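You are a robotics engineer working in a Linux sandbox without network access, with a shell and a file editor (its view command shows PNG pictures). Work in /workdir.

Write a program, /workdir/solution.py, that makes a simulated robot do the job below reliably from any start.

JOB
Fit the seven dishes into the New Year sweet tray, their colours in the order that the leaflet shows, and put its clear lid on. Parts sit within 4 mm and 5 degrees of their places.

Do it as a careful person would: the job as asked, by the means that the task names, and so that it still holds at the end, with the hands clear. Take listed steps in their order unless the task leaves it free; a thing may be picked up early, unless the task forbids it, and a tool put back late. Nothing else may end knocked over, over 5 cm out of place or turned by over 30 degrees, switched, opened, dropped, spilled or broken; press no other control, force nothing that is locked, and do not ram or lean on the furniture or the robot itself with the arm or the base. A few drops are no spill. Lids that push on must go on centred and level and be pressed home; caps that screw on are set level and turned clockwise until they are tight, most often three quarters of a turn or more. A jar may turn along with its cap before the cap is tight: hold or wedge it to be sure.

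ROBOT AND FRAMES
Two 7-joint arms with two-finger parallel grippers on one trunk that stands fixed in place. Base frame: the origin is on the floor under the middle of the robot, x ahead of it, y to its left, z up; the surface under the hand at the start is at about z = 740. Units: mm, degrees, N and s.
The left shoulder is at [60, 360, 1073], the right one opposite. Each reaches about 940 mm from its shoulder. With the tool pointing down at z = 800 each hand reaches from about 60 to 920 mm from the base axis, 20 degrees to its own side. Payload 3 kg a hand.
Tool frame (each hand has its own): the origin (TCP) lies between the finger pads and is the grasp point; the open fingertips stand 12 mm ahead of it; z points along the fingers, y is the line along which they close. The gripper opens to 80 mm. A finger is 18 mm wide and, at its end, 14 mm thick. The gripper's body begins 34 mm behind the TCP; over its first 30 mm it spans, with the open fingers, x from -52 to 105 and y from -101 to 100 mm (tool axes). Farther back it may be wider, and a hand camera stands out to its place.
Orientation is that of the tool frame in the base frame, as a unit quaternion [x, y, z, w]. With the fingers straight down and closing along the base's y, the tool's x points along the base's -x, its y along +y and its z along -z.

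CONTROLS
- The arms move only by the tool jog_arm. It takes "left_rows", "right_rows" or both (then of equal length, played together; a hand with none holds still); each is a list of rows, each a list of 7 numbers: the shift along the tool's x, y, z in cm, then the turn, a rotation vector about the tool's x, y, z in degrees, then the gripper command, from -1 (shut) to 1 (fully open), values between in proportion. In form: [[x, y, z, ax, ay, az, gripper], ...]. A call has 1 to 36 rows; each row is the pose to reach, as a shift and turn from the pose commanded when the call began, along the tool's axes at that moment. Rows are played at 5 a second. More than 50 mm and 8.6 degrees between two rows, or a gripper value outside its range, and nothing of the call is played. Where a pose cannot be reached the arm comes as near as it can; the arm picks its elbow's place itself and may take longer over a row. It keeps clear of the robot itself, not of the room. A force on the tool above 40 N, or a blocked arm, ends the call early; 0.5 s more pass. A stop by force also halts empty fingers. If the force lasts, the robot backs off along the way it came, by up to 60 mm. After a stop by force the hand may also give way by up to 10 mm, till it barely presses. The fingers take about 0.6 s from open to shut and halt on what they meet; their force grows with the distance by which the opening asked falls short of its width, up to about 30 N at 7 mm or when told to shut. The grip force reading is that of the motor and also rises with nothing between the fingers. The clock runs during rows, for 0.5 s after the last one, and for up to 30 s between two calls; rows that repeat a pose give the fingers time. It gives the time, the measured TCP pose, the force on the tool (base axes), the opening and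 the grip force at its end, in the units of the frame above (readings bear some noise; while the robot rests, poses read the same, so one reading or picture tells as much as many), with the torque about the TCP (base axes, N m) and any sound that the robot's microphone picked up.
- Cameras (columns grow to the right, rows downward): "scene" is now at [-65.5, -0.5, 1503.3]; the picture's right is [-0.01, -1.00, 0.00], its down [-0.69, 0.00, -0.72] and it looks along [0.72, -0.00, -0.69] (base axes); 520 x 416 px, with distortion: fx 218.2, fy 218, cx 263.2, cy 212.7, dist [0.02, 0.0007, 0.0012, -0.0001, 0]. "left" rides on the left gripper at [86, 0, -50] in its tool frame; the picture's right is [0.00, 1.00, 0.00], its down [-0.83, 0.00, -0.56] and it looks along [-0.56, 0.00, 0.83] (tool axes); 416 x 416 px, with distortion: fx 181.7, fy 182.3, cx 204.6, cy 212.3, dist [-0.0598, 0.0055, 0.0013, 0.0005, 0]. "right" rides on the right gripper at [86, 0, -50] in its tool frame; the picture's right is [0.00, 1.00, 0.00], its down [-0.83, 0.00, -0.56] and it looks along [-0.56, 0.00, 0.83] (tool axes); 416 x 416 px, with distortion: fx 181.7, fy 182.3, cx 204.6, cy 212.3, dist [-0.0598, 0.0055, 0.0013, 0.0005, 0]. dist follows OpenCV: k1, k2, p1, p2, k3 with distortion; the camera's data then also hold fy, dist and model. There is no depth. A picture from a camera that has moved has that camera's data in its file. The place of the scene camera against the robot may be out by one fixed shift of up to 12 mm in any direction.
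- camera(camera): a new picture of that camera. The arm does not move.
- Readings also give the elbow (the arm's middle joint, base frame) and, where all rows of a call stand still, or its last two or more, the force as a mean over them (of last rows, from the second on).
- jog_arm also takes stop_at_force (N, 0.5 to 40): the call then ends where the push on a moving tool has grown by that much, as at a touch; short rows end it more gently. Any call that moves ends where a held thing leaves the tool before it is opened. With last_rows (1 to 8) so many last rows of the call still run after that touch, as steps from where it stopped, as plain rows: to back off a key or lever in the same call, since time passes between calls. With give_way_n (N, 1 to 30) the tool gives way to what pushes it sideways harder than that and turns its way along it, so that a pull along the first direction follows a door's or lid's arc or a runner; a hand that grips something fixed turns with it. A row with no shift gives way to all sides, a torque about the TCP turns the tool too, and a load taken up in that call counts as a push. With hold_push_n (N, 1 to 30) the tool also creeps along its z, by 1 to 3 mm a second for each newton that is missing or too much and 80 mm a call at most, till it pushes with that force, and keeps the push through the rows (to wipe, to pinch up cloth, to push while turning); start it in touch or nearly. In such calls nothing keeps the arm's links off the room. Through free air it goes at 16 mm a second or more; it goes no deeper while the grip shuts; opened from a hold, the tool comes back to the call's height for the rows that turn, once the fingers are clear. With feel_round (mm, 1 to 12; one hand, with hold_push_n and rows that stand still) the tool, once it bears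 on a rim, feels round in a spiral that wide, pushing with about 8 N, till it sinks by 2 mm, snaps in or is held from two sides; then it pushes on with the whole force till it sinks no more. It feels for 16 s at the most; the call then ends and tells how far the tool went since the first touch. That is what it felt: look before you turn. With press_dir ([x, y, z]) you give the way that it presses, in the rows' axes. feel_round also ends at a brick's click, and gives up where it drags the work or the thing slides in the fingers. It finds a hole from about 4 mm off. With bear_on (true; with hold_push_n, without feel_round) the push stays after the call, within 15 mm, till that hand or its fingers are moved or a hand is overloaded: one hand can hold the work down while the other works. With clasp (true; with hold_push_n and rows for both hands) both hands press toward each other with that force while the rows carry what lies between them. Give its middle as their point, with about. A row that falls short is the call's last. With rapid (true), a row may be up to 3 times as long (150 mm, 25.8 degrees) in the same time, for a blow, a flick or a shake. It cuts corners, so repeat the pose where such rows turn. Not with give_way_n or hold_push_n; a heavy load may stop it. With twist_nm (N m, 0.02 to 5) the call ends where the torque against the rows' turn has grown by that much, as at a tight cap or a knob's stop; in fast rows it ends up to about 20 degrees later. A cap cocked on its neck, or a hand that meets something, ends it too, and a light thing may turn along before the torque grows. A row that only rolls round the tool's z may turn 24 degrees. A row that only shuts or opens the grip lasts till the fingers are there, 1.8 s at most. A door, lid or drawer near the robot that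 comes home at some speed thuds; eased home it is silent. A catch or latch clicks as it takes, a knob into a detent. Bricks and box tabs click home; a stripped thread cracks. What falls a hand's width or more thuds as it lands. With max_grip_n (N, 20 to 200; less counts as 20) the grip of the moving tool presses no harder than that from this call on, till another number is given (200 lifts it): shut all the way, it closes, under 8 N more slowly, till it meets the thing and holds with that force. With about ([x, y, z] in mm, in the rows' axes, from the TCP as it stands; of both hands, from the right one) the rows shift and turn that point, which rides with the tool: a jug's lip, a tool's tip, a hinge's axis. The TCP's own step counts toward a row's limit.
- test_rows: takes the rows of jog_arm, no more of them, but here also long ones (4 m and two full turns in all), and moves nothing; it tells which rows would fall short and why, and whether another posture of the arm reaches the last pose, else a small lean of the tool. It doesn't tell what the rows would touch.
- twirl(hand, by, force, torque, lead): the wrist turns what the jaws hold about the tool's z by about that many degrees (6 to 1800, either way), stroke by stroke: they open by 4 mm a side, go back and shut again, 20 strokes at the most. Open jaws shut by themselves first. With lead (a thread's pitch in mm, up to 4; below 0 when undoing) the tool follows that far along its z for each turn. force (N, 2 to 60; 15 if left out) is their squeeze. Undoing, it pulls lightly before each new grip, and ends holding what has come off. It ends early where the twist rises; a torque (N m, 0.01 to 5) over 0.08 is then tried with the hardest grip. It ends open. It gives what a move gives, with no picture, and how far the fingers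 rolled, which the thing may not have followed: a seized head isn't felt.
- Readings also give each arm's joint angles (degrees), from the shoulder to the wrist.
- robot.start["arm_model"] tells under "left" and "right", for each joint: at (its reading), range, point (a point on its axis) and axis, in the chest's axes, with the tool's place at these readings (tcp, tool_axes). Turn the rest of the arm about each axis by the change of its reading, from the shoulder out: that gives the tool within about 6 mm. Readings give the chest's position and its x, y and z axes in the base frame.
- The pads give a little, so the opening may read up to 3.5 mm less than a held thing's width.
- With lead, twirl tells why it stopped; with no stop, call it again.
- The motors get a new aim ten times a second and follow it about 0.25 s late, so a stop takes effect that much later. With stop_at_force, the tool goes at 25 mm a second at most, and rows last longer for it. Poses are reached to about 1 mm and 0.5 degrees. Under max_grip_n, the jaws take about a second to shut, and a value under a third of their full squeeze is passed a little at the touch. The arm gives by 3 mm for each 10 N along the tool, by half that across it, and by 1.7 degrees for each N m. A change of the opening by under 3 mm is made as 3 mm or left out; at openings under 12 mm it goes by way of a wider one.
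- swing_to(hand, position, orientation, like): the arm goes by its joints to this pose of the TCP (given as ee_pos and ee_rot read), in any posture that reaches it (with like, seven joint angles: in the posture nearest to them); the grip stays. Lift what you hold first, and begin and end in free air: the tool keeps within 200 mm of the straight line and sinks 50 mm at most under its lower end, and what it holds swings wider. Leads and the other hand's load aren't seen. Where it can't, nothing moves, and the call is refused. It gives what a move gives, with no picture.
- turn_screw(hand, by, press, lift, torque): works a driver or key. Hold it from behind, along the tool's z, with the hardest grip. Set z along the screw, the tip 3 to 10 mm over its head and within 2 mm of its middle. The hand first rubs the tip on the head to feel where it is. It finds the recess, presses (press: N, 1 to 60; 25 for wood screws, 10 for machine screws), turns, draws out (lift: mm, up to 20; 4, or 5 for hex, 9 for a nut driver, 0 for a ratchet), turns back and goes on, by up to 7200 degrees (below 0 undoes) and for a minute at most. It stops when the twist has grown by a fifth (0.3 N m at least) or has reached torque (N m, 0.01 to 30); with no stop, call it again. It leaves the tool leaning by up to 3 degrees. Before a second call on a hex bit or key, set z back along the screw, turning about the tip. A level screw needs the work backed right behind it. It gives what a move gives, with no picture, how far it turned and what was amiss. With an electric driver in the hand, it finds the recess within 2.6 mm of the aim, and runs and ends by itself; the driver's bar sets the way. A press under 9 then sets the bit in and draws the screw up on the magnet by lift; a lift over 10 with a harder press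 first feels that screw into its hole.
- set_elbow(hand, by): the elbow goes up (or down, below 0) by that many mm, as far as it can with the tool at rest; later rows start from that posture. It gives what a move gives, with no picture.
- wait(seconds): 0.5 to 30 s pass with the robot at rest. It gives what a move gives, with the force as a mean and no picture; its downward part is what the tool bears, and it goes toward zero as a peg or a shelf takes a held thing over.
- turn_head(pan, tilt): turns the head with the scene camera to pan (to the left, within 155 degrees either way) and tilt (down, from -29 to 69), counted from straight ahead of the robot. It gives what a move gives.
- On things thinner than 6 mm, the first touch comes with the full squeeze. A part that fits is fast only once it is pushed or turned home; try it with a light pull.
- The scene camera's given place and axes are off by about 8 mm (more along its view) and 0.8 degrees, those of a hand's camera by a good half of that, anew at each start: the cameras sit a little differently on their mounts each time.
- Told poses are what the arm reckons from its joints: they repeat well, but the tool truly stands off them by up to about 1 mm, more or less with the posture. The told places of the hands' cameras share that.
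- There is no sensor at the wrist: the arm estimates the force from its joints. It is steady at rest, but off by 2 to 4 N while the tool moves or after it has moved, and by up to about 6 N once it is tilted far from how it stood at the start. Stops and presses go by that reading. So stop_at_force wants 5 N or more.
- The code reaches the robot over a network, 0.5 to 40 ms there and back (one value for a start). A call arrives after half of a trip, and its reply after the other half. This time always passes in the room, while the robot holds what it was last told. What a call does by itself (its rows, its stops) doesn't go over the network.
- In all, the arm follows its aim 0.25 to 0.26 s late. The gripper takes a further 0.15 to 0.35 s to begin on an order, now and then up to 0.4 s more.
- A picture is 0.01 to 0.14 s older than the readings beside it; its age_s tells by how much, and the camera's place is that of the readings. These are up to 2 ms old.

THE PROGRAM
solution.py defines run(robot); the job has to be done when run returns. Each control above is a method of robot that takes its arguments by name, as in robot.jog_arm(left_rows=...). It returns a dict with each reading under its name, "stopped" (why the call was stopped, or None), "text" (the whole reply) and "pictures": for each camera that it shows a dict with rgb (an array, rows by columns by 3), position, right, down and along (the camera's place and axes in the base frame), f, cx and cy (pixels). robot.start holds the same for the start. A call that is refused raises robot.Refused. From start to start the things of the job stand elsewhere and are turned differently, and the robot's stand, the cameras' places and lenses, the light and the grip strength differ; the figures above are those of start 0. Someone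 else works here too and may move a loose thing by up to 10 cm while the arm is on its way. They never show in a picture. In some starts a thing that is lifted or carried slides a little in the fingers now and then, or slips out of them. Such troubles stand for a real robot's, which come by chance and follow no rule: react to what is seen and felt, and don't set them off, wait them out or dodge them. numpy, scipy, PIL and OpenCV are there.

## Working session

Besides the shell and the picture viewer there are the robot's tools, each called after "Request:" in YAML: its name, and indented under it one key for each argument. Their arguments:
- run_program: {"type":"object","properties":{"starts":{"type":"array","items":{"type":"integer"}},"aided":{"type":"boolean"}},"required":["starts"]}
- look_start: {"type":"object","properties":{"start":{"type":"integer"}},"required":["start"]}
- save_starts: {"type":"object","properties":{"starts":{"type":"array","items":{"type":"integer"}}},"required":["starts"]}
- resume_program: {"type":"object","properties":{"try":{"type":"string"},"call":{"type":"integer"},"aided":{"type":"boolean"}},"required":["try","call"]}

Start 0 reads:
time: 0.0
left_ee_pos: [537.9, 205.9, 1051.9]
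left_ee_rot: [0.001, 1.0, 0.0, 0.0]
left_ft_force: [0.0, 0.0, 0.0]
left_moment: [0.0, 0.0, 0.0]
left_width: 80.0
left_gripper_force: 0.1
left_joint angles: [12.7, -6.6, 5.0, 129.1, 0.7, 57.4, 17.3]
left_elbow: [102.8, 343.1, 1396.0]
right_ee_pos: [563.4, -282.5, 1031.0]
right_ee_rot: [0.001, 1.0, 0.0, 0.0]
right_ft_force: [0.0, 0.0, 0.0]
right_moment: [0.0, 0.0, 0.0]
right_width: 80.0
right_gripper_force: 0.0
right_joint angles: [4.0, -3.9, 4.7, 129.4, 0.4, 54.5, 8.5]
right_elbow: [119.9, -349.0, 1394.1]
chest position: [0.1, 0.0, 1073.1]
chest axes: [[1.0, -0.0004, 0.0], [0.0004, 1.0, 0.0], [0.0, 0.0, 1.0]]
head pan, tilt: [-0.3, 43.7]
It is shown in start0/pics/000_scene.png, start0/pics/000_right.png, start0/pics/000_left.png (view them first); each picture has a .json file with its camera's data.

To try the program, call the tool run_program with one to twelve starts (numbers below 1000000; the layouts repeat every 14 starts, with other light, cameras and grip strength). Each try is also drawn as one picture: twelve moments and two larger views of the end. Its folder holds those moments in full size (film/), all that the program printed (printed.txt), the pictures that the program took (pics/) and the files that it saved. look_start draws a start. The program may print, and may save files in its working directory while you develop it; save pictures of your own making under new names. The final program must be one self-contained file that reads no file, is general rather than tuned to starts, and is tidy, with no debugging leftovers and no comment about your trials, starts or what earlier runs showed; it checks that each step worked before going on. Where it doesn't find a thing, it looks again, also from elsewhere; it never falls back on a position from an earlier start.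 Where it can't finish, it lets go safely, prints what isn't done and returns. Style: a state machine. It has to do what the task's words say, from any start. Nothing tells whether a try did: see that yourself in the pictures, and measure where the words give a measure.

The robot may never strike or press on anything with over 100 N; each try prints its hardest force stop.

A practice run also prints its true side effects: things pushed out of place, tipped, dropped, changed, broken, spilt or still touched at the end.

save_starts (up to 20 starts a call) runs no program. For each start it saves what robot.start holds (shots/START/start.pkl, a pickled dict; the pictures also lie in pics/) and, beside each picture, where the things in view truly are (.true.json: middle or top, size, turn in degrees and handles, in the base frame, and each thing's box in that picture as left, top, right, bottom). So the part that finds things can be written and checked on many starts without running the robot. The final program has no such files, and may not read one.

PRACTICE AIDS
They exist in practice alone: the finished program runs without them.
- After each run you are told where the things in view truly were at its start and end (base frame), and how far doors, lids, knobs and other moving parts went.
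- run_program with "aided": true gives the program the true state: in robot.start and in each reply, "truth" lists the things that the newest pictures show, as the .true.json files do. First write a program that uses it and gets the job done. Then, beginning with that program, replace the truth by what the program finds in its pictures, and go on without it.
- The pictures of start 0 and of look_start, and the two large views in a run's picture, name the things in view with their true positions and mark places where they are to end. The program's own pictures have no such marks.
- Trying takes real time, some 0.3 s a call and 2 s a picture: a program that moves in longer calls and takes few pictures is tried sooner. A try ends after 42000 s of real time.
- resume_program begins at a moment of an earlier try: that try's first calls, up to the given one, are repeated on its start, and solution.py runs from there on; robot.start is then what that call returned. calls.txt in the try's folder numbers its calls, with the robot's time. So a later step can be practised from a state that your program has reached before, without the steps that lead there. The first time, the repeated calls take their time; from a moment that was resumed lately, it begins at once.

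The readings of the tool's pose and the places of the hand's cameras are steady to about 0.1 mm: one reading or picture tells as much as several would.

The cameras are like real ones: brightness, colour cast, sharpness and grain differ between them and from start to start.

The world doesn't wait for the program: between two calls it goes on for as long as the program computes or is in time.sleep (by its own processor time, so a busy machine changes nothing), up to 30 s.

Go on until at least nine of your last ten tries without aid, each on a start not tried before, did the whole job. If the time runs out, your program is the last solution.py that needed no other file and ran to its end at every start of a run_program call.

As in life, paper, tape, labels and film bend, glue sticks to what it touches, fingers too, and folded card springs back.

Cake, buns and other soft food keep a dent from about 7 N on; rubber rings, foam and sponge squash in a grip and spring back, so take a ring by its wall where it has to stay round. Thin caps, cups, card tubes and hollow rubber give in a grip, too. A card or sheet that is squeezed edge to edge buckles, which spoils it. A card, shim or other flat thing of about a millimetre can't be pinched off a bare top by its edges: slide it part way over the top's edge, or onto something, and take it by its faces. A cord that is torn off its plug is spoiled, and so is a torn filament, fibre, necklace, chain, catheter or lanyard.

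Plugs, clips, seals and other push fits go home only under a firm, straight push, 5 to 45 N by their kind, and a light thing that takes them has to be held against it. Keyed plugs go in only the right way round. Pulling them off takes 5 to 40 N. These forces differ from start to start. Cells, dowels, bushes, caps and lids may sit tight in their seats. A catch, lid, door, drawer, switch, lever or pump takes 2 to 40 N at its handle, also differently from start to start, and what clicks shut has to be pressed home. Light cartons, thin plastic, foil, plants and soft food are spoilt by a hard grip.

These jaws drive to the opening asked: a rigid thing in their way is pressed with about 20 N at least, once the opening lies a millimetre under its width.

```bash
cd /workdir; ls -laR . | head -50; cat start0/pics/*.json; nproc; free -g; python3 --version; python3 -c "import cv2, numpy, scipy; print(cv2.__version__, numpy.__version__, scipy.__version__)"
```

```text
.:
total 16
drwxr-xr-x  4 agent agent 4096 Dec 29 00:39 .
drwxr-xr-x 22 root  root  4096 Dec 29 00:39 ..
drwxr-xr-x  2 agent agent 4096 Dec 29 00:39 pics
drwxr-xr-x  3 agent agent 4096 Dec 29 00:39 start0

./pics:
total 8
drwxr-xr-x 2 agent agent 4096 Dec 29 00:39 .
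drwxr-xr-x 4 agent agent 4096 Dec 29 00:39 ..

./start0:
total 12
drwxr-xr-x 3 agent agent 4096 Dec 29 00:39 .
drwxr-xr-x 4 agent agent 4096 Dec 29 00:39 ..
drwxr-xr-x 2 agent agent 4096 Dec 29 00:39 pics

./start0/pics:
total 840
drwxr-xr-x 2 agent agent   4096 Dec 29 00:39 .
drwxr-xr-x 3 agent agent   4096 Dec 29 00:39 ..
-rw-r--r-- 1 agent agent    272 Jan  1  1970 000_left.json
-rw-r--r-- 1 agent agent 233111 Jan  1  1970 000_left.png
-rw-r--r-- 1 agent agent    274 Jan  1  1970 000_right.json
-rw-r--r-- 1 agent agent 267835 Jan  1  1970 000_right.png
-rw-r--r-- 1 agent agent    269 Jan  1  1970 000_scene.json
-rw-r--r-- 1 agent agent 332818 Jan  1  1970 000_scene.png
{"position": [451.3, 205.1, 1101.9], "right": [0.0017, 1.0, 0.0003], "down": [0.8281, -0.0015, 0.5607], "along": [0.5607, -0.0007, -0.8281], "f": 181.7, "cx": 204.6, "cy": 212.3, "fy": 182.3, "dist": [-0.0598, 0.0055, 0.0013, 0.0005, 0], "model": "radial", "age_s": 0.031}{"position": [476.9, -283.0, 1084.0], "right": [0.0016, 1.0, -0.0003], "down": [0.8274, -0.0012, 0.5616], "along": [0.5616, -0.0012, -0.8274], "f": 181.7, "cx": 204.6, "cy": 212.3, "fy": 182.3, "dist": [-0.0598, 0.0055, 0.0013, 0.0005, 0], "model": "radial", "age_s": 0.051}{"position": [-65.5, -0.5, 1503.3], "right": [-0.0059, -1.0, 0.0], "down": [-0.6912, 0.0041, -0.7226], "along": [0.7226, -0.0043, -0.6912], "f": 218.2, "cx": 263.2, "cy": 212.7, "fy": 218.0, "dist": [0.02, 0.0007, 0.0012, -0.0001, 0], "model": "radial", "age_s": 0.025}2
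               total        used        free      shared  buff/cache   available
Mem:               3           0           3           0           0           3
Swap:              0           0           0
Python 3.13.15
4.12.0 2.3.5 1.16.1
```

View /workdir/start0/pics/000_scene.png

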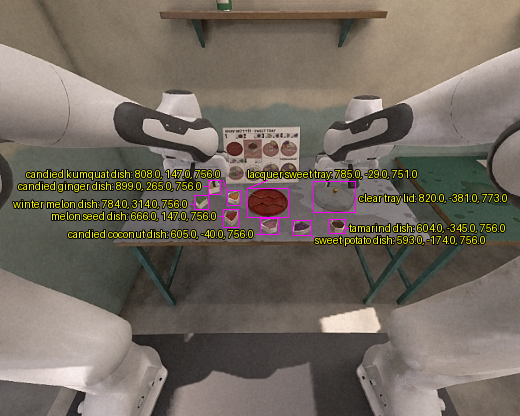

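View /workdir/start0/pics/000_right.png

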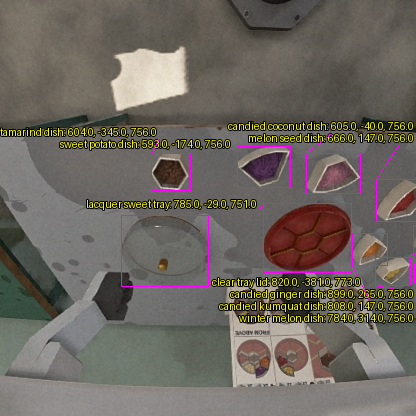

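View /workdir/start0/pics/000_left.png

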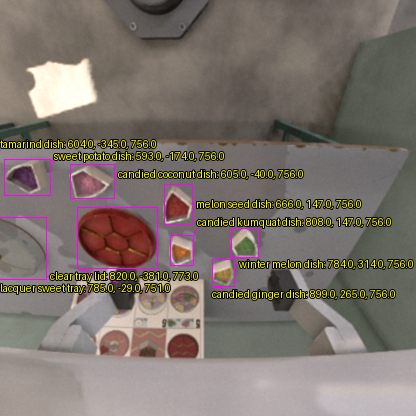

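Request:
save_starts:
  starts: [0,1,2,3,4,5,6,7,8,9,10,11,12,13]

```text
shots/0: start.pkl, pics/000_scene.true.json, pics/000_right.true.json, pics/000_left.true.json
shots/1: start.pkl, pics/000_scene.true.json, pics/000_right.true.json, pics/000_left.true.json
shots/2: start.pkl, pics/000_scene.true.json, pics/000_right.true.json, pics/000_left.true.json
shots/3: start.pkl, pics/000_scene.true.json, pics/000_right.true.json, pics/000_left.true.json
shots/4: start.pkl, pics/000_scene.true.json, pics/000_right.true.json, pics/000_left.true.json
shots/5: start.pkl, pics/000_scene.true.json, pics/000_right.true.json, pics/000_left.true.json
shots/6: start.pkl, pics/000_scene.true.json, pics/000_right.true.json, pics/000_left.true.json
shots/7: start.pkl, pics/000_scene.true.json, pics/000_right.true.json, pics/000_left.true.json
shots/8: start.pkl, pics/000_scene.true.json, pics/000_right.true.json, pics/000_left.true.json
shots/9: start.pkl, pics/000_scene.true.json, pics/000_right.true.json, pics/000_left.true.json
shots/10: start.pkl, pics/000_scene.true.json, pics/000_right.true.json, pics/000_left.true.json
shots/11: start.pkl, pics/000_scene.true.json, pics/000_right.true.json, pics/000_left.true.json
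shots/12: start.pkl, pics/000_scene.true.json, pics/000_right.true.json, pics/000_left.true.json
shots/13: start.pkl, pics/000_scene.true.json, pics/000_right.true.json, pics/000_left.true.json
```

Request:
look_start:
  start: 1

```text
time: 0.0
left_ee_pos: [638.6, 245.9, 1081.4]
left_ee_rot: [0.0, 1.0, 0.0, 0.0]
left_ft_force: [0.0, 0.0, 0.0]
left_moment: [0.0, 0.0, 0.0]
left_width: 80.0
left_gripper_force: 0.0
left_joint angles: [7.2, 6.7, 4.1, 108.5, -0.5, 64.8, 11.5]
left_elbow: [177.0, 339.1, 1377.0]
right_ee_pos: [555.2, -214.9, 1038.8]
right_ee_rot: [0.0, 1.0, 0.0, 0.0]
right_ft_force: [0.0, 0.0, 0.0]
right_moment: [0.0, 0.0, 0.0]
right_width: 80.0
right_gripper_force: 0.0
right_joint angles: [11.5, -3.3, 4.8, 127.5, 0.3, 55.8, 16.1]
right_elbow: [121.0, -340.9, 1393.1]
chest position: [-0.0, 0.1, 1073.1]
chest axes: [[1.0, -0.0004, 0.0], [0.0004, 1.0, 0.0], [0.0, 0.0, 1.0]]
head pan, tilt: [-2.5, 43.3]
pictures: runs/002_start1/pics/000_scene.png, runs/002_start1/pics/000_right.png, runs/002_start1/pics/000_left.png
```

```bash
cd /workdir; cat shots/0/pics/000_scene.true.json; echo; cat shots/0/pics/000_left.true.json; echo; ls shots/0/pics; python3 -c "
import pickle
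d=pickle.load(open('shots/0/start.pkl','rb'))
for k,v in d.items():
    if k=='pictures':
        for c,p in v.items():
            print(c,{a:(b if a!='rgb' else b.shape) for a,b in p.items()})
    else: print(k,':',v)
"
```

```text
{"time_s": 0.0, "things": [{"name": "lacquer sweet tray", "centre": [785.0, -29.0, 751.0], "size": [214.0, 214.0, 23.0], "yaw": -92.0, "tilt": 0, "foot_top_z": [740.0, 763.0], "box": [247, 188, 288, 217]}, {"name": "melon seed dish", "centre": [666.0, 147.0, 756.0], "size": [60.0, 90.0, 33.0], "yaw": -104.0, "tilt": 0, "foot_top_z": [740.0, 773.0], "box": [223, 209, 238, 227]}, {"name": "candied ginger dish", "centre": [899.0, 265.0, 756.0], "size": [60.0, 90.0, 33.0], "yaw": 88.0, "tilt": 0, "foot_top_z": [740.0, 773.0], "box": [208, 180, 220, 194]}, {"name": "sweet potato dish", "centre": [593.0, -174.0, 756.0], "size": [60.0, 90.0, 33.0], "yaw": -159.0, "tilt": 0, "foot_top_z": [740.0, 773.0], "box": [292, 220, 311, 235]}, {"name": "candied kumquat dish", "centre": [808.0, 147.0, 756.0], "size": [60.0, 90.0, 33.0], "yaw": -89.0, "tilt": 0, "foot_top_z": [740.0, 773.0], "box": [227, 190, 240, 205]}, {"name": "winter melon dish", "centre": [784.0, 314.0, 756.0], "size": [60.0, 90.0, 33.0], "yaw": 117.0, "tilt": 0, "foot_top_z": [740.0, 773.0], "box": [194, 195, 208, 209]}, {"name": "candied coconut dish", "centre": [605.0, -40.0, 756.0], "size": [60.0, 90.0, 33.0], "yaw": 22.0, "tilt": 0, "foot_top_z": [740.0, 773.0], "box": [260, 218, 278, 234]}, {"name": "tamarind dish", "centre": [604.0, -345.0, 756.0], "size": [59.0, 68.0, 33.0], "yaw": -65.0, "tilt": 0, "foot_top_z": [740.0, 773.0], "box": [329, 219, 345, 233]}, {"name": "clear tray lid", "centre": [820.0, -381.0, 773.0], "size": [210.0, 210.0, 66.0], "yaw": -110.0, "tilt": 0, "foot_top_z":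 [740.0, 806.0], "box": [313, 181, 355, 212]}]}
{"time_s": 0.0, "things": [{"name": "lacquer sweet tray", "centre": [785.0, -29.0, 751.0], "size": [214.0, 214.0, 23.0], "yaw": -92.0, "tilt": 0, "foot_top_z": [740.0, 763.0], "box": [77, 207, 157, 268]}, {"name": "melon seed dish", "centre": [666.0, 147.0, 756.0], "size": [60.0, 90.0, 33.0], "yaw": -104.0, "tilt": 0, "foot_top_z": [740.0, 773.0], "box": [164, 184, 192, 224]}, {"name": "candied ginger dish", "centre": [899.0, 265.0, 756.0], "size": [60.0, 90.0, 33.0], "yaw": 88.0, "tilt": 0, "foot_top_z": [740.0, 773.0], "box": [212, 259, 234, 286]}, {"name": "sweet potato dish", "centre": [593.0, -174.0, 756.0], "size": [60.0, 90.0, 33.0], "yaw": -159.0, "tilt": 0, "foot_top_z": [740.0, 773.0], "box": [4, 159, 50, 195]}, {"name": "candied kumquat dish", "centre": [808.0, 147.0, 756.0], "size": [60.0, 90.0, 33.0], "yaw": -89.0, "tilt": 0, "foot_top_z": [740.0, 773.0], "box": [170, 235, 193, 265]}, {"name": "winter melon dish", "centre": [784.0, 314.0, 756.0], "size": [60.0, 90.0, 33.0], "yaw": 117.0, "tilt": 0, "foot_top_z": [740.0, 773.0], "box": [231, 228, 258, 257]}, {"name": "candied coconut dish", "centre": [605.0, -40.0, 756.0], "size": [60.0, 90.0, 33.0], "yaw": 22.0, "tilt": 0, "foot_top_z": [740.0, 773.0], "box": [70, 164, 114, 198]}, {"name": "tamarind dish", "centre": [604.0, -345.0, 756.0], "size": [59.0, 68.0, 33.0], "yaw": -65.0, "tilt": 0, "foot_top_z": [740.0, 773.0], "box": [-23, 172, -13, 195]}, {"name": "clear tray lid", "centre": [820.0, -381.0, 773.0], "size": [210.0, 210.0, 66.0], "yaw": -110.0, "tilt": 0, "foot_top_z": [740.0, 806.0], "box": [-23, 217, 46, 279]}]}
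000_left.json
000_left.png
000_left.true.json
000_right.json
000_right.png
000_right.true.json
000_scene.json
000_scene.png
000_scene.true.json
stopped : None
text : time: 0.0
left_ee_pos: [537.9, 205.9, 1051.9]
left_ee_rot: [0.001, 1.0, 0.0, 0.0]
left_ft_force: [0.0, 0.0, 0.0]
left_moment: [0.0, 0.0, 0.0]
left_width: 80.0
left_gripper_force: 0.1
left_joint angles: [12.7, -6.6, 5.0, 129.1, 0.7, 57.4, 17.3]
left_elbow: [102.8, 343.1, 1396.0]
right_ee_pos: [563.4, -282.5, 1031.0]
right_ee_rot: [0.001, 1.0, 0.0, 0.0]
right_ft_force: [0.0, 0.0, 0.0]
right_moment: [0.0, 0.0, 0.0]
right_width: 80.0
right_gripper_force: 0.0
right_joint angles: [4.0, -3.9, 4.7, 129.4, 0.4, 54.5, 8.5]
right_elbow: [119.9, -349.0, 1394.1]
chest position: [0.1, 0.0, 1073.1]
chest axes: [[1.0, -0.0004, 0.0], [0.0004, 1.0, 0.0], [0.0, 0.0, 1.0]]
head pan, tilt: [-0.3, 43.7]
time : 0.0
left_ee_pos : [537.9, 205.9, 1051.9]
left_ee_rot : [0.001, 1.0, 0.0, 0.0]
left_ft_force : [0.0, 0.0, 0.0]
left_moment : [0.0, 0.0, 0.0]
left_width : 80.0
left_gripper_force : 0.1
left_joint angles : [12.7, -6.6, 5.0, 129.1, 0.7, 57.4, 17.3]
left_elbow : [102.8, 343.1, 1396.0]
right_ee_pos : [563.4, -282.5, 1031.0]
right_ee_rot : [0.001, 1.0, 0.0, 0.0]
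right_ft_force : [0.0, 0.0, 0.0]
right_moment : [0.0, 0.0, 0.0]
right_width : 80.0
right_gripper_force : 0.0
right_joint angles : [4.0, -3.9, 4.7, 129.4, 0.4, 54.5, 8.5]
right_elbow : [119.9, -349.0, 1394.1]
chest position : [0.1, 0.0, 1073.1]
chest axes : [[1.0, -0.0004, 0.0], [0.0004, 1.0, 0.0], [0.0, 0.0, 1.0]]
head pan, tilt : [-0.3, 43.7]
scene {'position': array([-6.5500e+01, -5.0000e-01,  1.5033e+03]), 'right': array([-0.0059, -1.    ,  0.    ]), 'down': array([-0.6912,  0.0041, -0.7226]), 'along': array([ 0.7226, -0.0043, -0.6912]), 'f': 218.2, 'cx': 263.2, 'cy': 212.7, 'fy': 218.0, 'dist': array([ 0.02  ,  0.0007,  0.0012, -0.0001,  0.    ]), 'model': 'radial', 'age_s': 0.025, 'rgb': (416, 520, 3)}
right {'position': array([ 476.9, -283. , 1084. ]), 'right': array([ 1.6e-03,  1.0e+00, -3.0e-04]), 'down': array([ 0.8274, -0.0012,  0.5616]), 'along': array([ 0.5616, -0.0012, -0.8274]), 'f': 181.7, 'cx': 204.6, 'cy': 212.3, 'fy': 182.3, 'dist': array([-0.0598,  0.0055,  0.0013,  0.0005,  0.    ]), 'model': 'radial', 'age_s': 0.051, 'rgb': (416, 416, 3)}
left {'position': array([ 451.3,  205.1, 1101.9]), 'right': array([1.7e-03, 1.0e+00, 3.0e-04]), 'down': array([ 0.8281, -0.0015,  0.5607]), 'along': array([ 5.607e-01, -7.000e-04, -8.281e-01]), 'f': 181.7, 'cx': 204.6, 'cy': 212.3, 'fy': 182.3, 'dist': array([-0.0598,  0.0055,  0.0013,  0.0005,  0.    ]), 'model': 'radial', 'age_s': 0.031, 'rgb': (416, 416, 3)}
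arm_model : {'left': {'at': [12.73, -6.56, 5.01, 129.13, 0.67, 57.42, 17.29], 'range': [[-164.0, 164.0], [-99.0, 99.0], [-164.0, 164.0], [6.0, 174.0], [-164.0, 164.0], [-33.0, 179.0], [-209.0, 119.0]], 'point': [[60.0, 360.0, 0.0], [60.0, 360.0, 0.0], [24.8, 368.0, 313.9], [102.8, 342.9, 323.3], [453.8, 232.3, 186.0], [453.8, 232.3, 186.0], [537.8, 206.1, 79.0]], 'axis': [[0.0, 0.0, -1.0], [0.2204, 0.9754, 0.0], [0.1114, -0.0252, -0.9935], [0.3041, 0.9526, 0.01], [-0.8043, 0.2511, 0.5386], [0.2981, 0.9545, 0.0001], [0.0001, -0.0001, 1.0]], 'slides': [False, False, False, False, False, False, False], 'tcp': [537.8, 206.1, -21.0], 'tool_axes': [[-1.0, 0.0009, 0.0001], [0.0009, 1.0, 0.0001], [-0.0001, 0.0001, -1.0]]}, 'right': {'at': [4.03, -3.91, 4.68, 129.4, 0.36, 54.47, 8.53], 'range': [[-164.0, 164.0], [-99.0, 99.0], [-164.0, 164.0], [6.0, 174.0], [-164.0, 164.0], [-33.0, 179.0], [-209.0, 119.0]], 'point': [[60.0, -360.0, 0.0], [60.0, -360.0, 0.0], [38.5, -361.5, 315.3], [119.9, -349.0, 320.9], [476.4, -295.3, 165.0], [476.4, -295.3, 165.0], [563.5, -282.4, 58.1]], 'axis': [[0.0, 0.0, 1.0], [-0.0703, 0.9975, 0.0], [-0.068, -0.0048, 0.9977], [-0.1513, 0.9885, -0.0056], [0.8052, 0.12, -0.5807], [-0.1478, 0.989, -0.0005], [0.0006, -0.0004, -1.0]], 'slides': [False, False, False, False, False, False, False], 'tcp': [563.5, -282.4, -41.9], 'tool_axes': [[-1.0, 0.0006, -0.0006], [0.0006, 1.0, -0.0004], [0.0006, -0.0004, -1.0]]}}
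```

View /workdir/runs/002_start1/pics/000_scene.png

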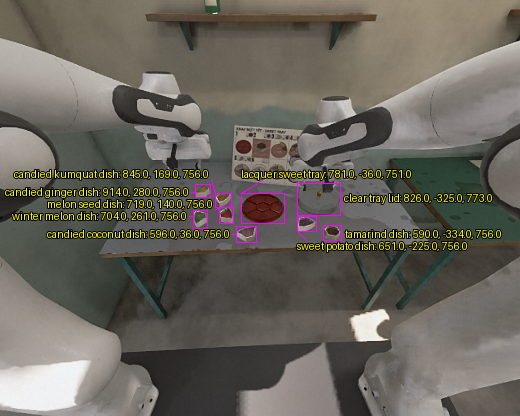

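```bash
cd /workdir; cat > tab.py <<'E'
import json,pickle,numpy as np,cv2
for s in range(14):
    T={}
    for c in ['scene','left','right']:
        for t in json.load(open(f'shots/{s}/pics/000_{c}.true.json'))['things']: T[t['name']]=t
    d=pickle.load(open(f'shots/{s}/start.pkl','rb'))
    print('start',s,d['left_ee_pos'],d['right_ee_pos'],d['head pan, tilt'],d['chest position'])
    for n,t in T.items(): print('   ',n,t['centre'],t['size'],t['yaw'],t['foot_top_z'],{k:v for k,v in t.items() if k not in('name','centre','size','yaw','foot_top_z','box','tilt')})
ims=[]
for s in range(14):
    d=pickle.load(open(f'shots/{s}/start.pkl','rb'))
    ims.append(cv2.resize(d['pictures']['scene']['rgb'][100:280,150:410,::-1],None,fx=2,fy=2,interpolation=cv2.INTER_CUBIC))
ims+= [ims[0]*0]*1
cv2.imwrite('m.png',np.vstack([np.hstack(ims[i*3:i*3+3]) for i in range(5)]))
E
python3 tab.py
```

```text
start 0 [537.9, 205.9, 1051.9] [563.4, -282.5, 1031.0] [-0.3, 43.7] [0.1, 0.0, 1073.1]
    lacquer sweet tray [785.0, -29.0, 751.0] [214.0, 214.0, 23.0] -92.0 [740.0, 763.0] {}
    melon seed dish [666.0, 147.0, 756.0] [60.0, 90.0, 33.0] -104.0 [740.0, 773.0] {}
    candied ginger dish [899.0, 265.0, 756.0] [60.0, 90.0, 33.0] 88.0 [740.0, 773.0] {}
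    sweet potato dish [593.0, -174.0, 756.0] [60.0, 90.0, 33.0] -159.0 [740.0, 773.0] {}
    candied kumquat dish [808.0, 147.0, 756.0] [60.0, 90.0, 33.0] -89.0 [740.0, 773.0] {}
    winter melon dish [784.0, 314.0, 756.0] [60.0, 90.0, 33.0] 117.0 [740.0, 773.0] {}
    candied coconut dish [605.0, -40.0, 756.0] [60.0, 90.0, 33.0] 22.0 [740.0, 773.0] {}
    tamarind dish [604.0, -345.0, 756.0] [59.0, 68.0, 33.0] -65.0 [740.0, 773.0] {}
    clear tray lid [820.0, -381.0, 773.0] [210.0, 210.0, 66.0] -110.0 [740.0, 806.0] {}
start 1 [638.6, 245.9, 1081.4] [555.2, -214.9, 1038.8] [-2.5, 43.3] [-0.0, 0.1, 1073.1]
    lacquer sweet tray [781.0, -36.0, 751.0] [214.0, 214.0, 23.0] -93.0 [740.0, 763.0] {}
    melon seed dish [719.0, 140.0, 756.0] [60.0, 90.0, 33.0] -72.0 [740.0, 773.0] {}
    candied ginger dish [914.0, 280.0, 756.0] [60.0, 90.0, 33.0] 66.0 [740.0, 773.0] {}
    sweet potato dish [651.0, -225.0, 756.0] [60.0, 90.0, 33.0] -162.0 [740.0, 773.0] {}
    candied kumquat dish [845.0, 169.0, 756.0] [60.0, 90.0, 33.0] -125.0 [740.0, 773.0] {}
    winter melon dish [704.0, 261.0, 756.0] [60.0, 90.0, 33.0] 102.0 [740.0, 773.0] {}
    candied coconut dish [596.0, 36.0, 756.0] [60.0, 90.0, 33.0] 20.0 [740.0, 773.0] {}
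    tamarind dish [590.0, -334.0, 756.0] [59.0, 68.0, 33.0] -78.0 [740.0, 773.0] {}
    clear tray lid [826.0, -325.0, 773.0] [210.0, 210.0, 66.0] -90.0 [740.0, 806.0] {}
start 2 [512.0, 220.2, 1042.8] [586.1, -308.5, 1033.8] [-7.5, 40.6] [0.1, -0.2, 1072.8]
    lacquer sweet tray [812.0, -75.0, 751.0] [214.0, 214.0, 23.0] -80.0 [740.0, 763.0] {}
    melon seed dish [719.0, 113.0, 756.0] [60.0, 90.0, 33.0] -102.0 [740.0, 773.0] {}
    candied ginger dish [855.0, 261.0, 756.0] [60.0, 90.0, 33.0] 99.0 [740.0, 773.0] {}
    sweet potato dish [600.0, -211.0, 756.0] [60.0, 90.0, 33.0] -163.0 [740.0, 773.0] {}
    candied kumquat dish [841.0, 104.0, 756.0] [60.0, 90.0, 33.0] -86.0 [740.0, 773.0] {}
    winter melon dish [727.0, 240.0, 756.0] [60.0, 90.0, 33.0] 74.0 [740.0, 773.0] {}
    candied coconut dish [624.0, -15.0, 756.0] [60.0, 90.0, 33.0] -25.0 [740.0, 773.0] {}
    tamarind dish [615.0, -333.0, 756.0] [59.0, 68.0, 33.0] -48.0 [740.0, 773.0] {}
    clear tray lid [830.0, -361.0, 773.0] [210.0, 210.0, 66.0] -94.0 [740.0, 806.0] {}
start 3 [515.0, 236.8, 1005.5] [535.9, -220.9, 1080.4] [-3.5, 38.6] [0.1, 0.1, 1072.9]
    lacquer sweet tray [799.0, -49.0, 751.0] [214.0, 214.0, 23.0] -85.0 [740.0, 763.0] {}
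    melon seed dish [706.0, 146.0, 756.0] [60.0, 90.0, 33.0] -81.0 [740.0, 773.0] {}
    candied ginger dish [855.0, 266.0, 756.0] [60.0, 90.0, 33.0] 81.0 [740.0, 773.0] {}
    sweet potato dish [617.0, -219.0, 756.0] [60.0, 90.0, 33.0] 176.0 [740.0, 773.0] {}
    candied kumquat dish [821.0, 137.0, 756.0] [60.0, 90.0, 33.0] -99.0 [740.0, 773.0] {}
    winter melon dish [733.0, 287.0, 756.0] [60.0, 90.0, 33.0] 91.0 [740.0, 773.0] {}
    candied coconut dish [596.0, 13.0, 756.0] [60.0, 90.0, 33.0] 4.0 [740.0, 773.0] {}
    tamarind dish [626.0, -344.0, 756.0] [59.0, 68.0, 33.0] -68.0 [740.0, 773.0] {}
    clear tray lid [876.0, -361.0, 773.0] [210.0, 210.0, 66.0] -54.0 [740.0, 806.0] {}
start 4 [568.5, 202.1, 995.7] [483.6, -225.7, 1009.0] [-2.5, 44.1] [0.1, 0.0, 1073.0]
    lacquer sweet tray [805.0, -41.0, 751.0] [214.0, 214.0, 23.0] -94.0 [740.0, 763.0] {}
    melon seed dish [673.0, 139.0, 756.0] [60.0, 90.0, 33.0] -97.0 [740.0, 773.0] {}
    candied ginger dish [847.0, 276.0, 756.0] [60.0, 90.0, 33.0] 97.0 [740.0, 773.0] {}
    sweet potato dish [629.0, -118.0, 756.0] [60.0, 90.0, 33.0] -154.0 [740.0, 773.0] {}
    candied kumquat dish [791.0, 150.0, 756.0] [60.0, 90.0, 33.0] -104.0 [740.0, 773.0] {}
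    winter melon dish [697.0, 299.0, 756.0] [60.0, 90.0, 33.0] 117.0 [740.0, 773.0] {}
    candied coconut dish [617.0, 33.0, 756.0] [60.0, 90.0, 33.0] -24.0 [740.0, 773.0] {}
    tamarind dish [607.0, -330.0, 756.0] [59.0, 68.0, 33.0] -113.0 [740.0, 773.0] {}
    clear tray lid [820.0, -377.0, 773.0] [210.0, 210.0, 66.0] -95.0 [740.0, 806.0] {}
start 5 [601.0, 282.4, 983.3] [497.4, -243.0, 1074.1] [-3.9, 33.1] [-0.2, -0.1, 1073.0]
    lacquer sweet tray [809.0, -89.0, 751.0] [214.0, 214.0, 23.0] -96.0 [740.0, 763.0] {}
    melon seed dish [722.0, 136.0, 756.0] [60.0, 90.0, 33.0] -72.0 [740.0, 773.0] {}
    candied ginger dish [842.0, 262.0, 756.0] [60.0, 90.0, 33.0] 82.0 [740.0, 773.0] {}
    sweet potato dish [614.0, -210.0, 756.0] [60.0, 90.0, 33.0] -167.0 [740.0, 773.0] {}
    candied kumquat dish [908.0, 121.0, 756.0] [60.0, 90.0, 33.0] -80.0 [740.0, 773.0] {}
    winter melon dish [688.0, 281.0, 756.0] [60.0, 90.0, 33.0] 76.0 [740.0, 773.0] {}
    candied coconut dish [631.0, -40.0, 756.0] [60.0, 90.0, 33.0] -12.0 [740.0, 773.0] {}
    tamarind dish [599.0, -349.0, 756.0] [59.0, 68.0, 33.0] -95.0 [740.0, 773.0] {}
    clear tray lid [821.0, -348.0, 773.0] [210.0, 210.0, 66.0] -83.0 [740.0, 806.0] {}
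start 6 [515.1, 293.3, 1003.2] [616.3, -311.5, 1022.2] [-7.5, 43.4] [0.1, -0.1, 1073.1]
    lacquer sweet tray [794.0, -33.0, 751.0] [214.0, 214.0, 23.0] -95.0 [740.0, 763.0] {}
    melon seed dish [651.0, 169.0, 756.0] [60.0, 90.0, 33.0] -90.0 [740.0, 773.0] {}
    candied ginger dish [868.0, 284.0, 756.0] [60.0, 90.0, 33.0] 72.0 [740.0, 773.0] {}
    sweet potato dish [614.0, -163.0, 756.0] [60.0, 90.0, 33.0] 179.0 [740.0, 773.0] {}
    candied kumquat dish [818.0, 148.0, 756.0] [60.0, 90.0, 33.0] -100.0 [740.0, 773.0] {}
    winter melon dish [673.0, 264.0, 756.0] [60.0, 90.0, 33.0] 101.0 [740.0, 773.0] {}
    candied coconut dish [623.0, 77.0, 756.0] [60.0, 90.0, 33.0] -2.0 [740.0, 773.0] {}
    tamarind dish [628.0, -401.0, 756.0] [59.0, 68.0, 33.0] -69.0 [740.0, 773.0] {}
    clear tray lid [820.0, -332.0, 773.0] [210.0, 210.0, 66.0] -97.0 [740.0, 806.0] {}
start 7 [490.1, 189.5, 1013.6] [547.9, -327.8, 1043.7] [-4.2, 44.0] [-0.0, -0.0, 1073.0]
    lacquer sweet tray [812.0, -83.0, 751.0] [214.0, 214.0, 23.0] -92.0 [740.0, 763.0] {}
    melon seed dish [620.0, 142.0, 756.0] [60.0, 90.0, 33.0] -88.0 [740.0, 773.0] {}
    candied ginger dish [923.0, 252.0, 756.0] [60.0, 90.0, 33.0] 70.0 [740.0, 773.0] {}
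    sweet potato dish [598.0, -197.0, 756.0] [60.0, 90.0, 33.0] -174.0 [740.0, 773.0] {}
    candied kumquat dish [734.0, 133.0, 756.0] [60.0, 90.0, 33.0] -77.0 [740.0, 773.0] {}
    winter melon dish [786.0, 278.0, 756.0] [60.0, 90.0, 33.0] 75.0 [740.0, 773.0] {}
    candied coconut dish [609.0, -56.0, 756.0] [60.0, 90.0, 33.0] -6.0 [740.0, 773.0] {}
    tamarind dish [622.0, -318.0, 756.0] [59.0, 68.0, 33.0] -65.0 [740.0, 773.0] {}
    clear tray lid [808.0, -358.0, 773.0] [210.0, 210.0, 66.0] -79.0 [740.0, 806.0] {}
start 8 [560.1, 295.5, 1082.0] [640.7, -253.9, 1042.7] [-0.9, 43.9] [0.1, -0.2, 1072.9]
    lacquer sweet tray [799.0, -45.0, 751.0] [214.0, 214.0, 23.0] -92.0 [740.0, 763.0] {}
    melon seed dish [697.0, 161.0, 756.0] [60.0, 90.0, 33.0] -83.0 [740.0, 773.0] {}
    candied ginger dish [872.0, 270.0, 756.0] [60.0, 90.0, 33.0] 81.0 [740.0, 773.0] {}
    sweet potato dish [600.0, -192.0, 756.0] [60.0, 90.0, 33.0] -154.0 [740.0, 773.0] {}
    candied kumquat dish [831.0, 140.0, 756.0] [60.0, 90.0, 33.0] -126.0 [740.0, 773.0] {}
    winter melon dish [727.0, 279.0, 756.0] [60.0, 90.0, 33.0] 114.0 [740.0, 773.0] {}
    candied coconut dish [623.0, 16.0, 756.0] [60.0, 90.0, 33.0] 4.0 [740.0, 773.0] {}
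    tamarind dish [600.0, -375.0, 756.0] [59.0, 68.0, 33.0] -84.0 [740.0, 773.0] {}
    clear tray lid [815.0, -337.0, 773.0] [210.0, 210.0, 66.0] -97.0 [740.0, 806.0] {}
start 9 [457.9, 240.6, 982.8] [630.2, -292.6, 1014.5] [-0.9, 43.1] [-0.1, -0.1, 1073.2]
    lacquer sweet tray [814.0, -71.0, 751.0] [214.0, 214.0, 23.0] -82.0 [740.0, 763.0] {}
    melon seed dish [643.0, 151.0, 756.0] [60.0, 90.0, 33.0] -87.0 [740.0, 773.0] {}
    candied ginger dish [842.0, 289.0, 756.0] [60.0, 90.0, 33.0] 88.0 [740.0, 773.0] {}
    sweet potato dish [636.0, -133.0, 756.0] [60.0, 90.0, 33.0] -167.0 [740.0, 773.0] {}
    candied kumquat dish [847.0, 195.0, 756.0] [60.0, 90.0, 33.0] -115.0 [740.0, 773.0] {}
    winter melon dish [692.0, 295.0, 756.0] [60.0, 90.0, 33.0] 128.0 [740.0, 773.0] {}
    candied coconut dish [606.0, 13.0, 756.0] [60.0, 90.0, 33.0] 4.0 [740.0, 773.0] {}
    tamarind dish [612.0, -354.0, 756.0] [59.0, 68.0, 33.0] -62.0 [740.0, 773.0] {}
    clear tray lid [833.0, -378.0, 773.0] [210.0, 210.0, 66.0] -87.0 [740.0, 806.0] {}
start 10 [520.9, 169.6, 1041.7] [535.3, -278.2, 1025.5] [3.2, 37.7] [-0.0, 0.1, 1073.1]
    lacquer sweet tray [794.0, -94.0, 751.0] [214.0, 214.0, 23.0] -93.0 [740.0, 763.0] {}
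    melon seed dish [685.0, 161.0, 756.0] [60.0, 90.0, 33.0] -79.0 [740.0, 773.0] {}
    candied ginger dish [858.0, 246.0, 756.0] [60.0, 90.0, 33.0] 87.0 [740.0, 773.0] {}
    sweet potato dish [622.0, -250.0, 756.0] [60.0, 90.0, 33.0] -171.0 [740.0, 773.0] {}
    candied kumquat dish [862.0, 103.0, 756.0] [60.0, 90.0, 33.0] -90.0 [740.0, 773.0] {}
    winter melon dish [626.0, 278.0, 756.0] [60.0, 90.0, 33.0] 107.0 [740.0, 773.0] {}
    candied coconut dish [624.0, -3.0, 756.0] [60.0, 90.0, 33.0] -10.0 [740.0, 773.0] {}
    tamarind dish [634.0, -400.0, 756.0] [59.0, 68.0, 33.0] -61.0 [740.0, 773.0] {}
    clear tray lid [814.0, -337.0, 773.0] [210.0, 210.0, 66.0] -85.0 [740.0, 806.0] {}
start 11 [480.3, 205.0, 1016.1] [604.4, -292.6, 1085.6] [-4.9, 45.1] [0.1, 0.1, 1073.1]
    lacquer sweet tray [791.0, -60.0, 751.0] [214.0, 214.0, 23.0] -89.0 [740.0, 763.0] {}
    melon seed dish [714.0, 131.0, 756.0] [60.0, 90.0, 33.0] -85.0 [740.0, 773.0] {}
    candied ginger dish [847.0, 283.0, 756.0] [60.0, 90.0, 33.0] 111.0 [740.0, 773.0] {}
    sweet potato dish [618.0, -132.0, 756.0] [60.0, 90.0, 33.0] -174.0 [740.0, 773.0] {}
    candied kumquat dish [848.0, 111.0, 756.0] [60.0, 90.0, 33.0] -109.0 [740.0, 773.0] {}
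    winter melon dish [705.0, 301.0, 756.0] [60.0, 90.0, 33.0] 96.0 [740.0, 773.0] {}
    candied coconut dish [603.0, 95.0, 756.0] [60.0, 90.0, 33.0] -4.0 [740.0, 773.0] {}
    tamarind dish [609.0, -320.0, 756.0] [59.0, 68.0, 33.0] -73.0 [740.0, 773.0] {}
    clear tray lid [818.0, -359.0, 773.0] [210.0, 210.0, 66.0] -88.0 [740.0, 806.0] {}
start 12 [522.7, 189.3, 1059.9] [553.6, -301.6, 1049.4] [-6.1, 44.1] [-0.1, 0.0, 1073.1]
    lacquer sweet tray [811.0, -67.0, 751.0] [214.0, 214.0, 23.0] -87.0 [740.0, 763.0] {}
    melon seed dish [667.0, 153.0, 756.0] [60.0, 90.0, 33.0] -81.0 [740.0, 773.0] {}
    candied ginger dish [859.0, 286.0, 756.0] [60.0, 90.0, 33.0] 112.0 [740.0, 773.0] {}
    sweet potato dish [613.0, -116.0, 756.0] [60.0, 90.0, 33.0] -168.0 [740.0, 773.0] {}
    candied kumquat dish [788.0, 105.0, 756.0] [60.0, 90.0, 33.0] -94.0 [740.0, 773.0] {}
    winter melon dish [714.0, 261.0, 756.0] [60.0, 90.0, 33.0] 126.0 [740.0, 773.0] {}
    candied coconut dish [624.0, 38.0, 756.0] [60.0, 90.0, 33.0] 17.0 [740.0, 773.0] {}
    tamarind dish [595.0, -360.0, 756.0] [59.0, 68.0, 33.0] -69.0 [740.0, 773.0] {}
    clear tray lid [808.0, -353.0, 773.0] [210.0, 210.0, 66.0] -86.0 [740.0, 806.0] {}
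start 13 [578.0, 297.3, 1063.7] [498.1, -204.8, 1040.3] [-4.5, 44.2] [0.1, -0.1, 1073.0]
    lacquer sweet tray [805.0, -59.0, 751.0] [214.0, 214.0, 23.0] -85.0 [740.0, 763.0] {}
    melon seed dish [674.0, 159.0, 756.0] [60.0, 90.0, 33.0] -79.0 [740.0, 773.0] {}
    candied ginger dish [870.0, 255.0, 756.0] [60.0, 90.0, 33.0] 99.0 [740.0, 773.0] {}
    sweet potato dish [607.0, -115.0, 756.0] [60.0, 90.0, 33.0] -176.0 [740.0, 773.0] {}
    candied kumquat dish [802.0, 130.0, 756.0] [60.0, 90.0, 33.0] -80.0 [740.0, 773.0] {}
    winter melon dish [648.0, 281.0, 756.0] [60.0, 90.0, 33.0] 90.0 [740.0, 773.0] {}
    candied coconut dish [624.0, 28.0, 756.0] [60.0, 90.0, 33.0] -5.0 [740.0, 773.0] {}
    tamarind dish [640.0, -337.0, 756.0] [59.0, 68.0, 33.0] -82.0 [740.0, 773.0] {}
    clear tray lid [857.0, -344.0, 773.0] [210.0, 210.0, 66.0] -65.0 [740.0, 806.0] {}
```

View /workdir/m.png

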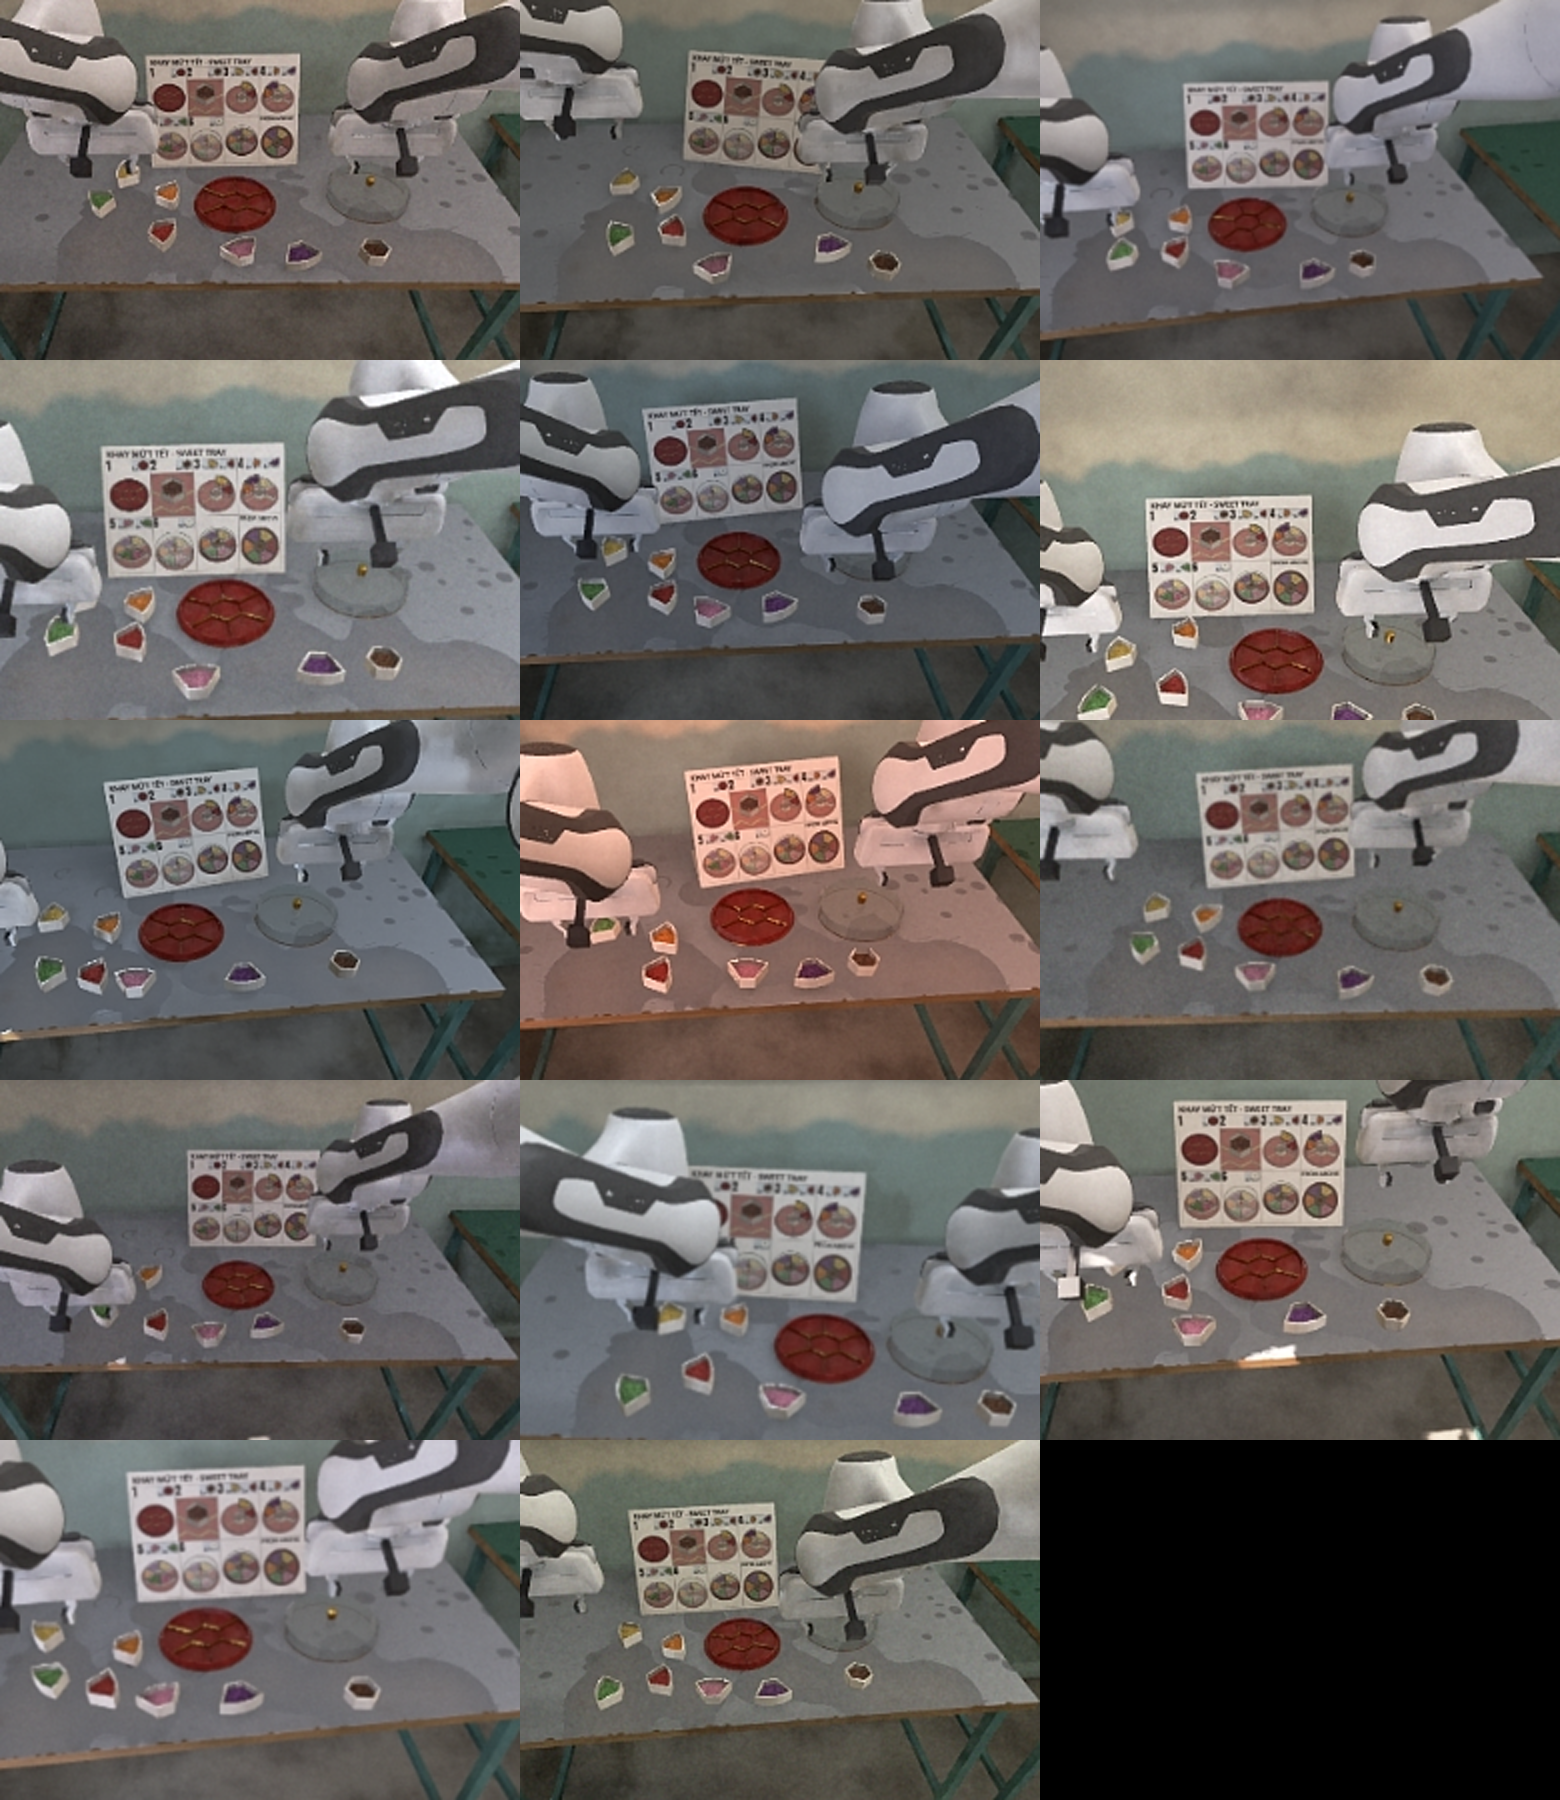

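```bash
cd /workdir; mkdir -p dev; cat > dev/base.py <<'E'
import numpy as np, cv2, pickle, time
from scipy.spatial.transform import Rotation as Rot

def Rz(a): return Rot.from_euler('z',a,degrees=True).as_matrix()
def Ry(a): return Rot.from_euler('y',a,degrees=True).as_matrix()
def Rx(a): return Rot.from_euler('x',a,degrees=True).as_matrix()
DOWN=np.diag([-1.,1,-1])
def ori(yaw=0,pitch=0):
    "pitch>0: fingers point forward (along yaw direction)"
    return Rz(yaw)@Ry(-pitch)@DOWN

class Arm:
    def __init__(s,robot,side):
        s.r=robot; s.side=side; s.last=robot.start
        s.p,s.R=s.meas(); s.g=1.0
    def meas(s):
        return np.array(s.last[s.side+'_ee_pos'],float),Rot.from_quat(s.last[s.side+'_ee_rot']).as_matrix()
    def rows(s,p,R,g,step=40,astep=7):
        d=s.R.T@(np.array(p,float)-s.p); rv=Rot.from_matrix(s.R.T@R).as_rotvec(degrees=True)
        n=int(max(1,np.ceil(np.linalg.norm(d)/step),np.ceil(np.linalg.norm(rv)/astep)))
        return [[*(d*k/n/10),*(rv*k/n),g] for k in range(1,n+1)]
    def go(s,p,R=None,g=None,step=40,astep=7,hold=1,**kw):
        R=s.R if R is None else R
        g=s.g if g is None else g
        rows=s.rows(p,R,g,step,astep)
        if len(rows)>34:
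            r=rows[len(rows)//2]
            s.go(s.p+s.R@np.array(r[:3])*10,s.R@Rot.from_rotvec(r[3:6],degrees=True).as_matrix(),g,step,astep,0,**kw)
            return s.go(p,R,g,step,astep,hold,**kw)
        rows+= [rows[-1]]*hold
        s.last=s.r.jog_arm(**{s.side+'_rows':[[float(x) for x in r] for r in rows]},**kw)
        s.p,s.R,s.g=np.array(p,float),R,g
        mp,mR=s.meas()
        print(s.side,'go',np.round(p,1),'err',np.round(mp-s.p,1),np.round(Rot.from_matrix(mR@R.T).as_rotvec(degrees=True),2),'F',s.last[s.side+'_ft_force'],'w',s.last[s.side+'_width'],s.last[s.side+'_gripper_force'],'J',s.last[s.side+'_joint angles'],s.last['stopped'],list(s.last.get('pictures',{})))
        if s.last['stopped']: s.p,s.R=mp,mR
        return s.last
LOG=[]
def shot(robot,cam,tag):
    r=robot.camera(camera=cam)
    LOG.append((tag,cam,r))
    pickle.dump(LOG,open('log.pkl','wb'))
    return r
E
cat > dev/e1.py <<'E'
def run(robot):
    L=Arm(robot,'left'); R=Arm(robot,'right')
    r=R.go([600,-400,1050])
    print(r['text'])
    for tag,p,o in [('leaf',[880,0,1000],ori(0,20)),('leaf2',[930,0,950],ori(0,20)),('tray',[850,-30,900],ori(0,0)),('tray2',[830,-30,830],ori(0,0)),
        ('d',[700,147,860],ori()),('d2',[700,147,810],ori()),('d3',[666,147,800],ori(60)),('up',[700,300,1000],ori())]:
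        L.go(p,o); r=shot(robot,'left',tag)
    print(r['text'])
    for tag,p,o in [('hex',[640,-345,820],ori()),('up',[700,-345,900],ori()),('lid',[830,-381,880],ori()),('lid2',[760,-381,860],ori())]:
        R.go(p,o); shot(robot,'right',tag)
E
cat dev/base.py dev/e1.py > solution.py
```

```text
(no output)
```

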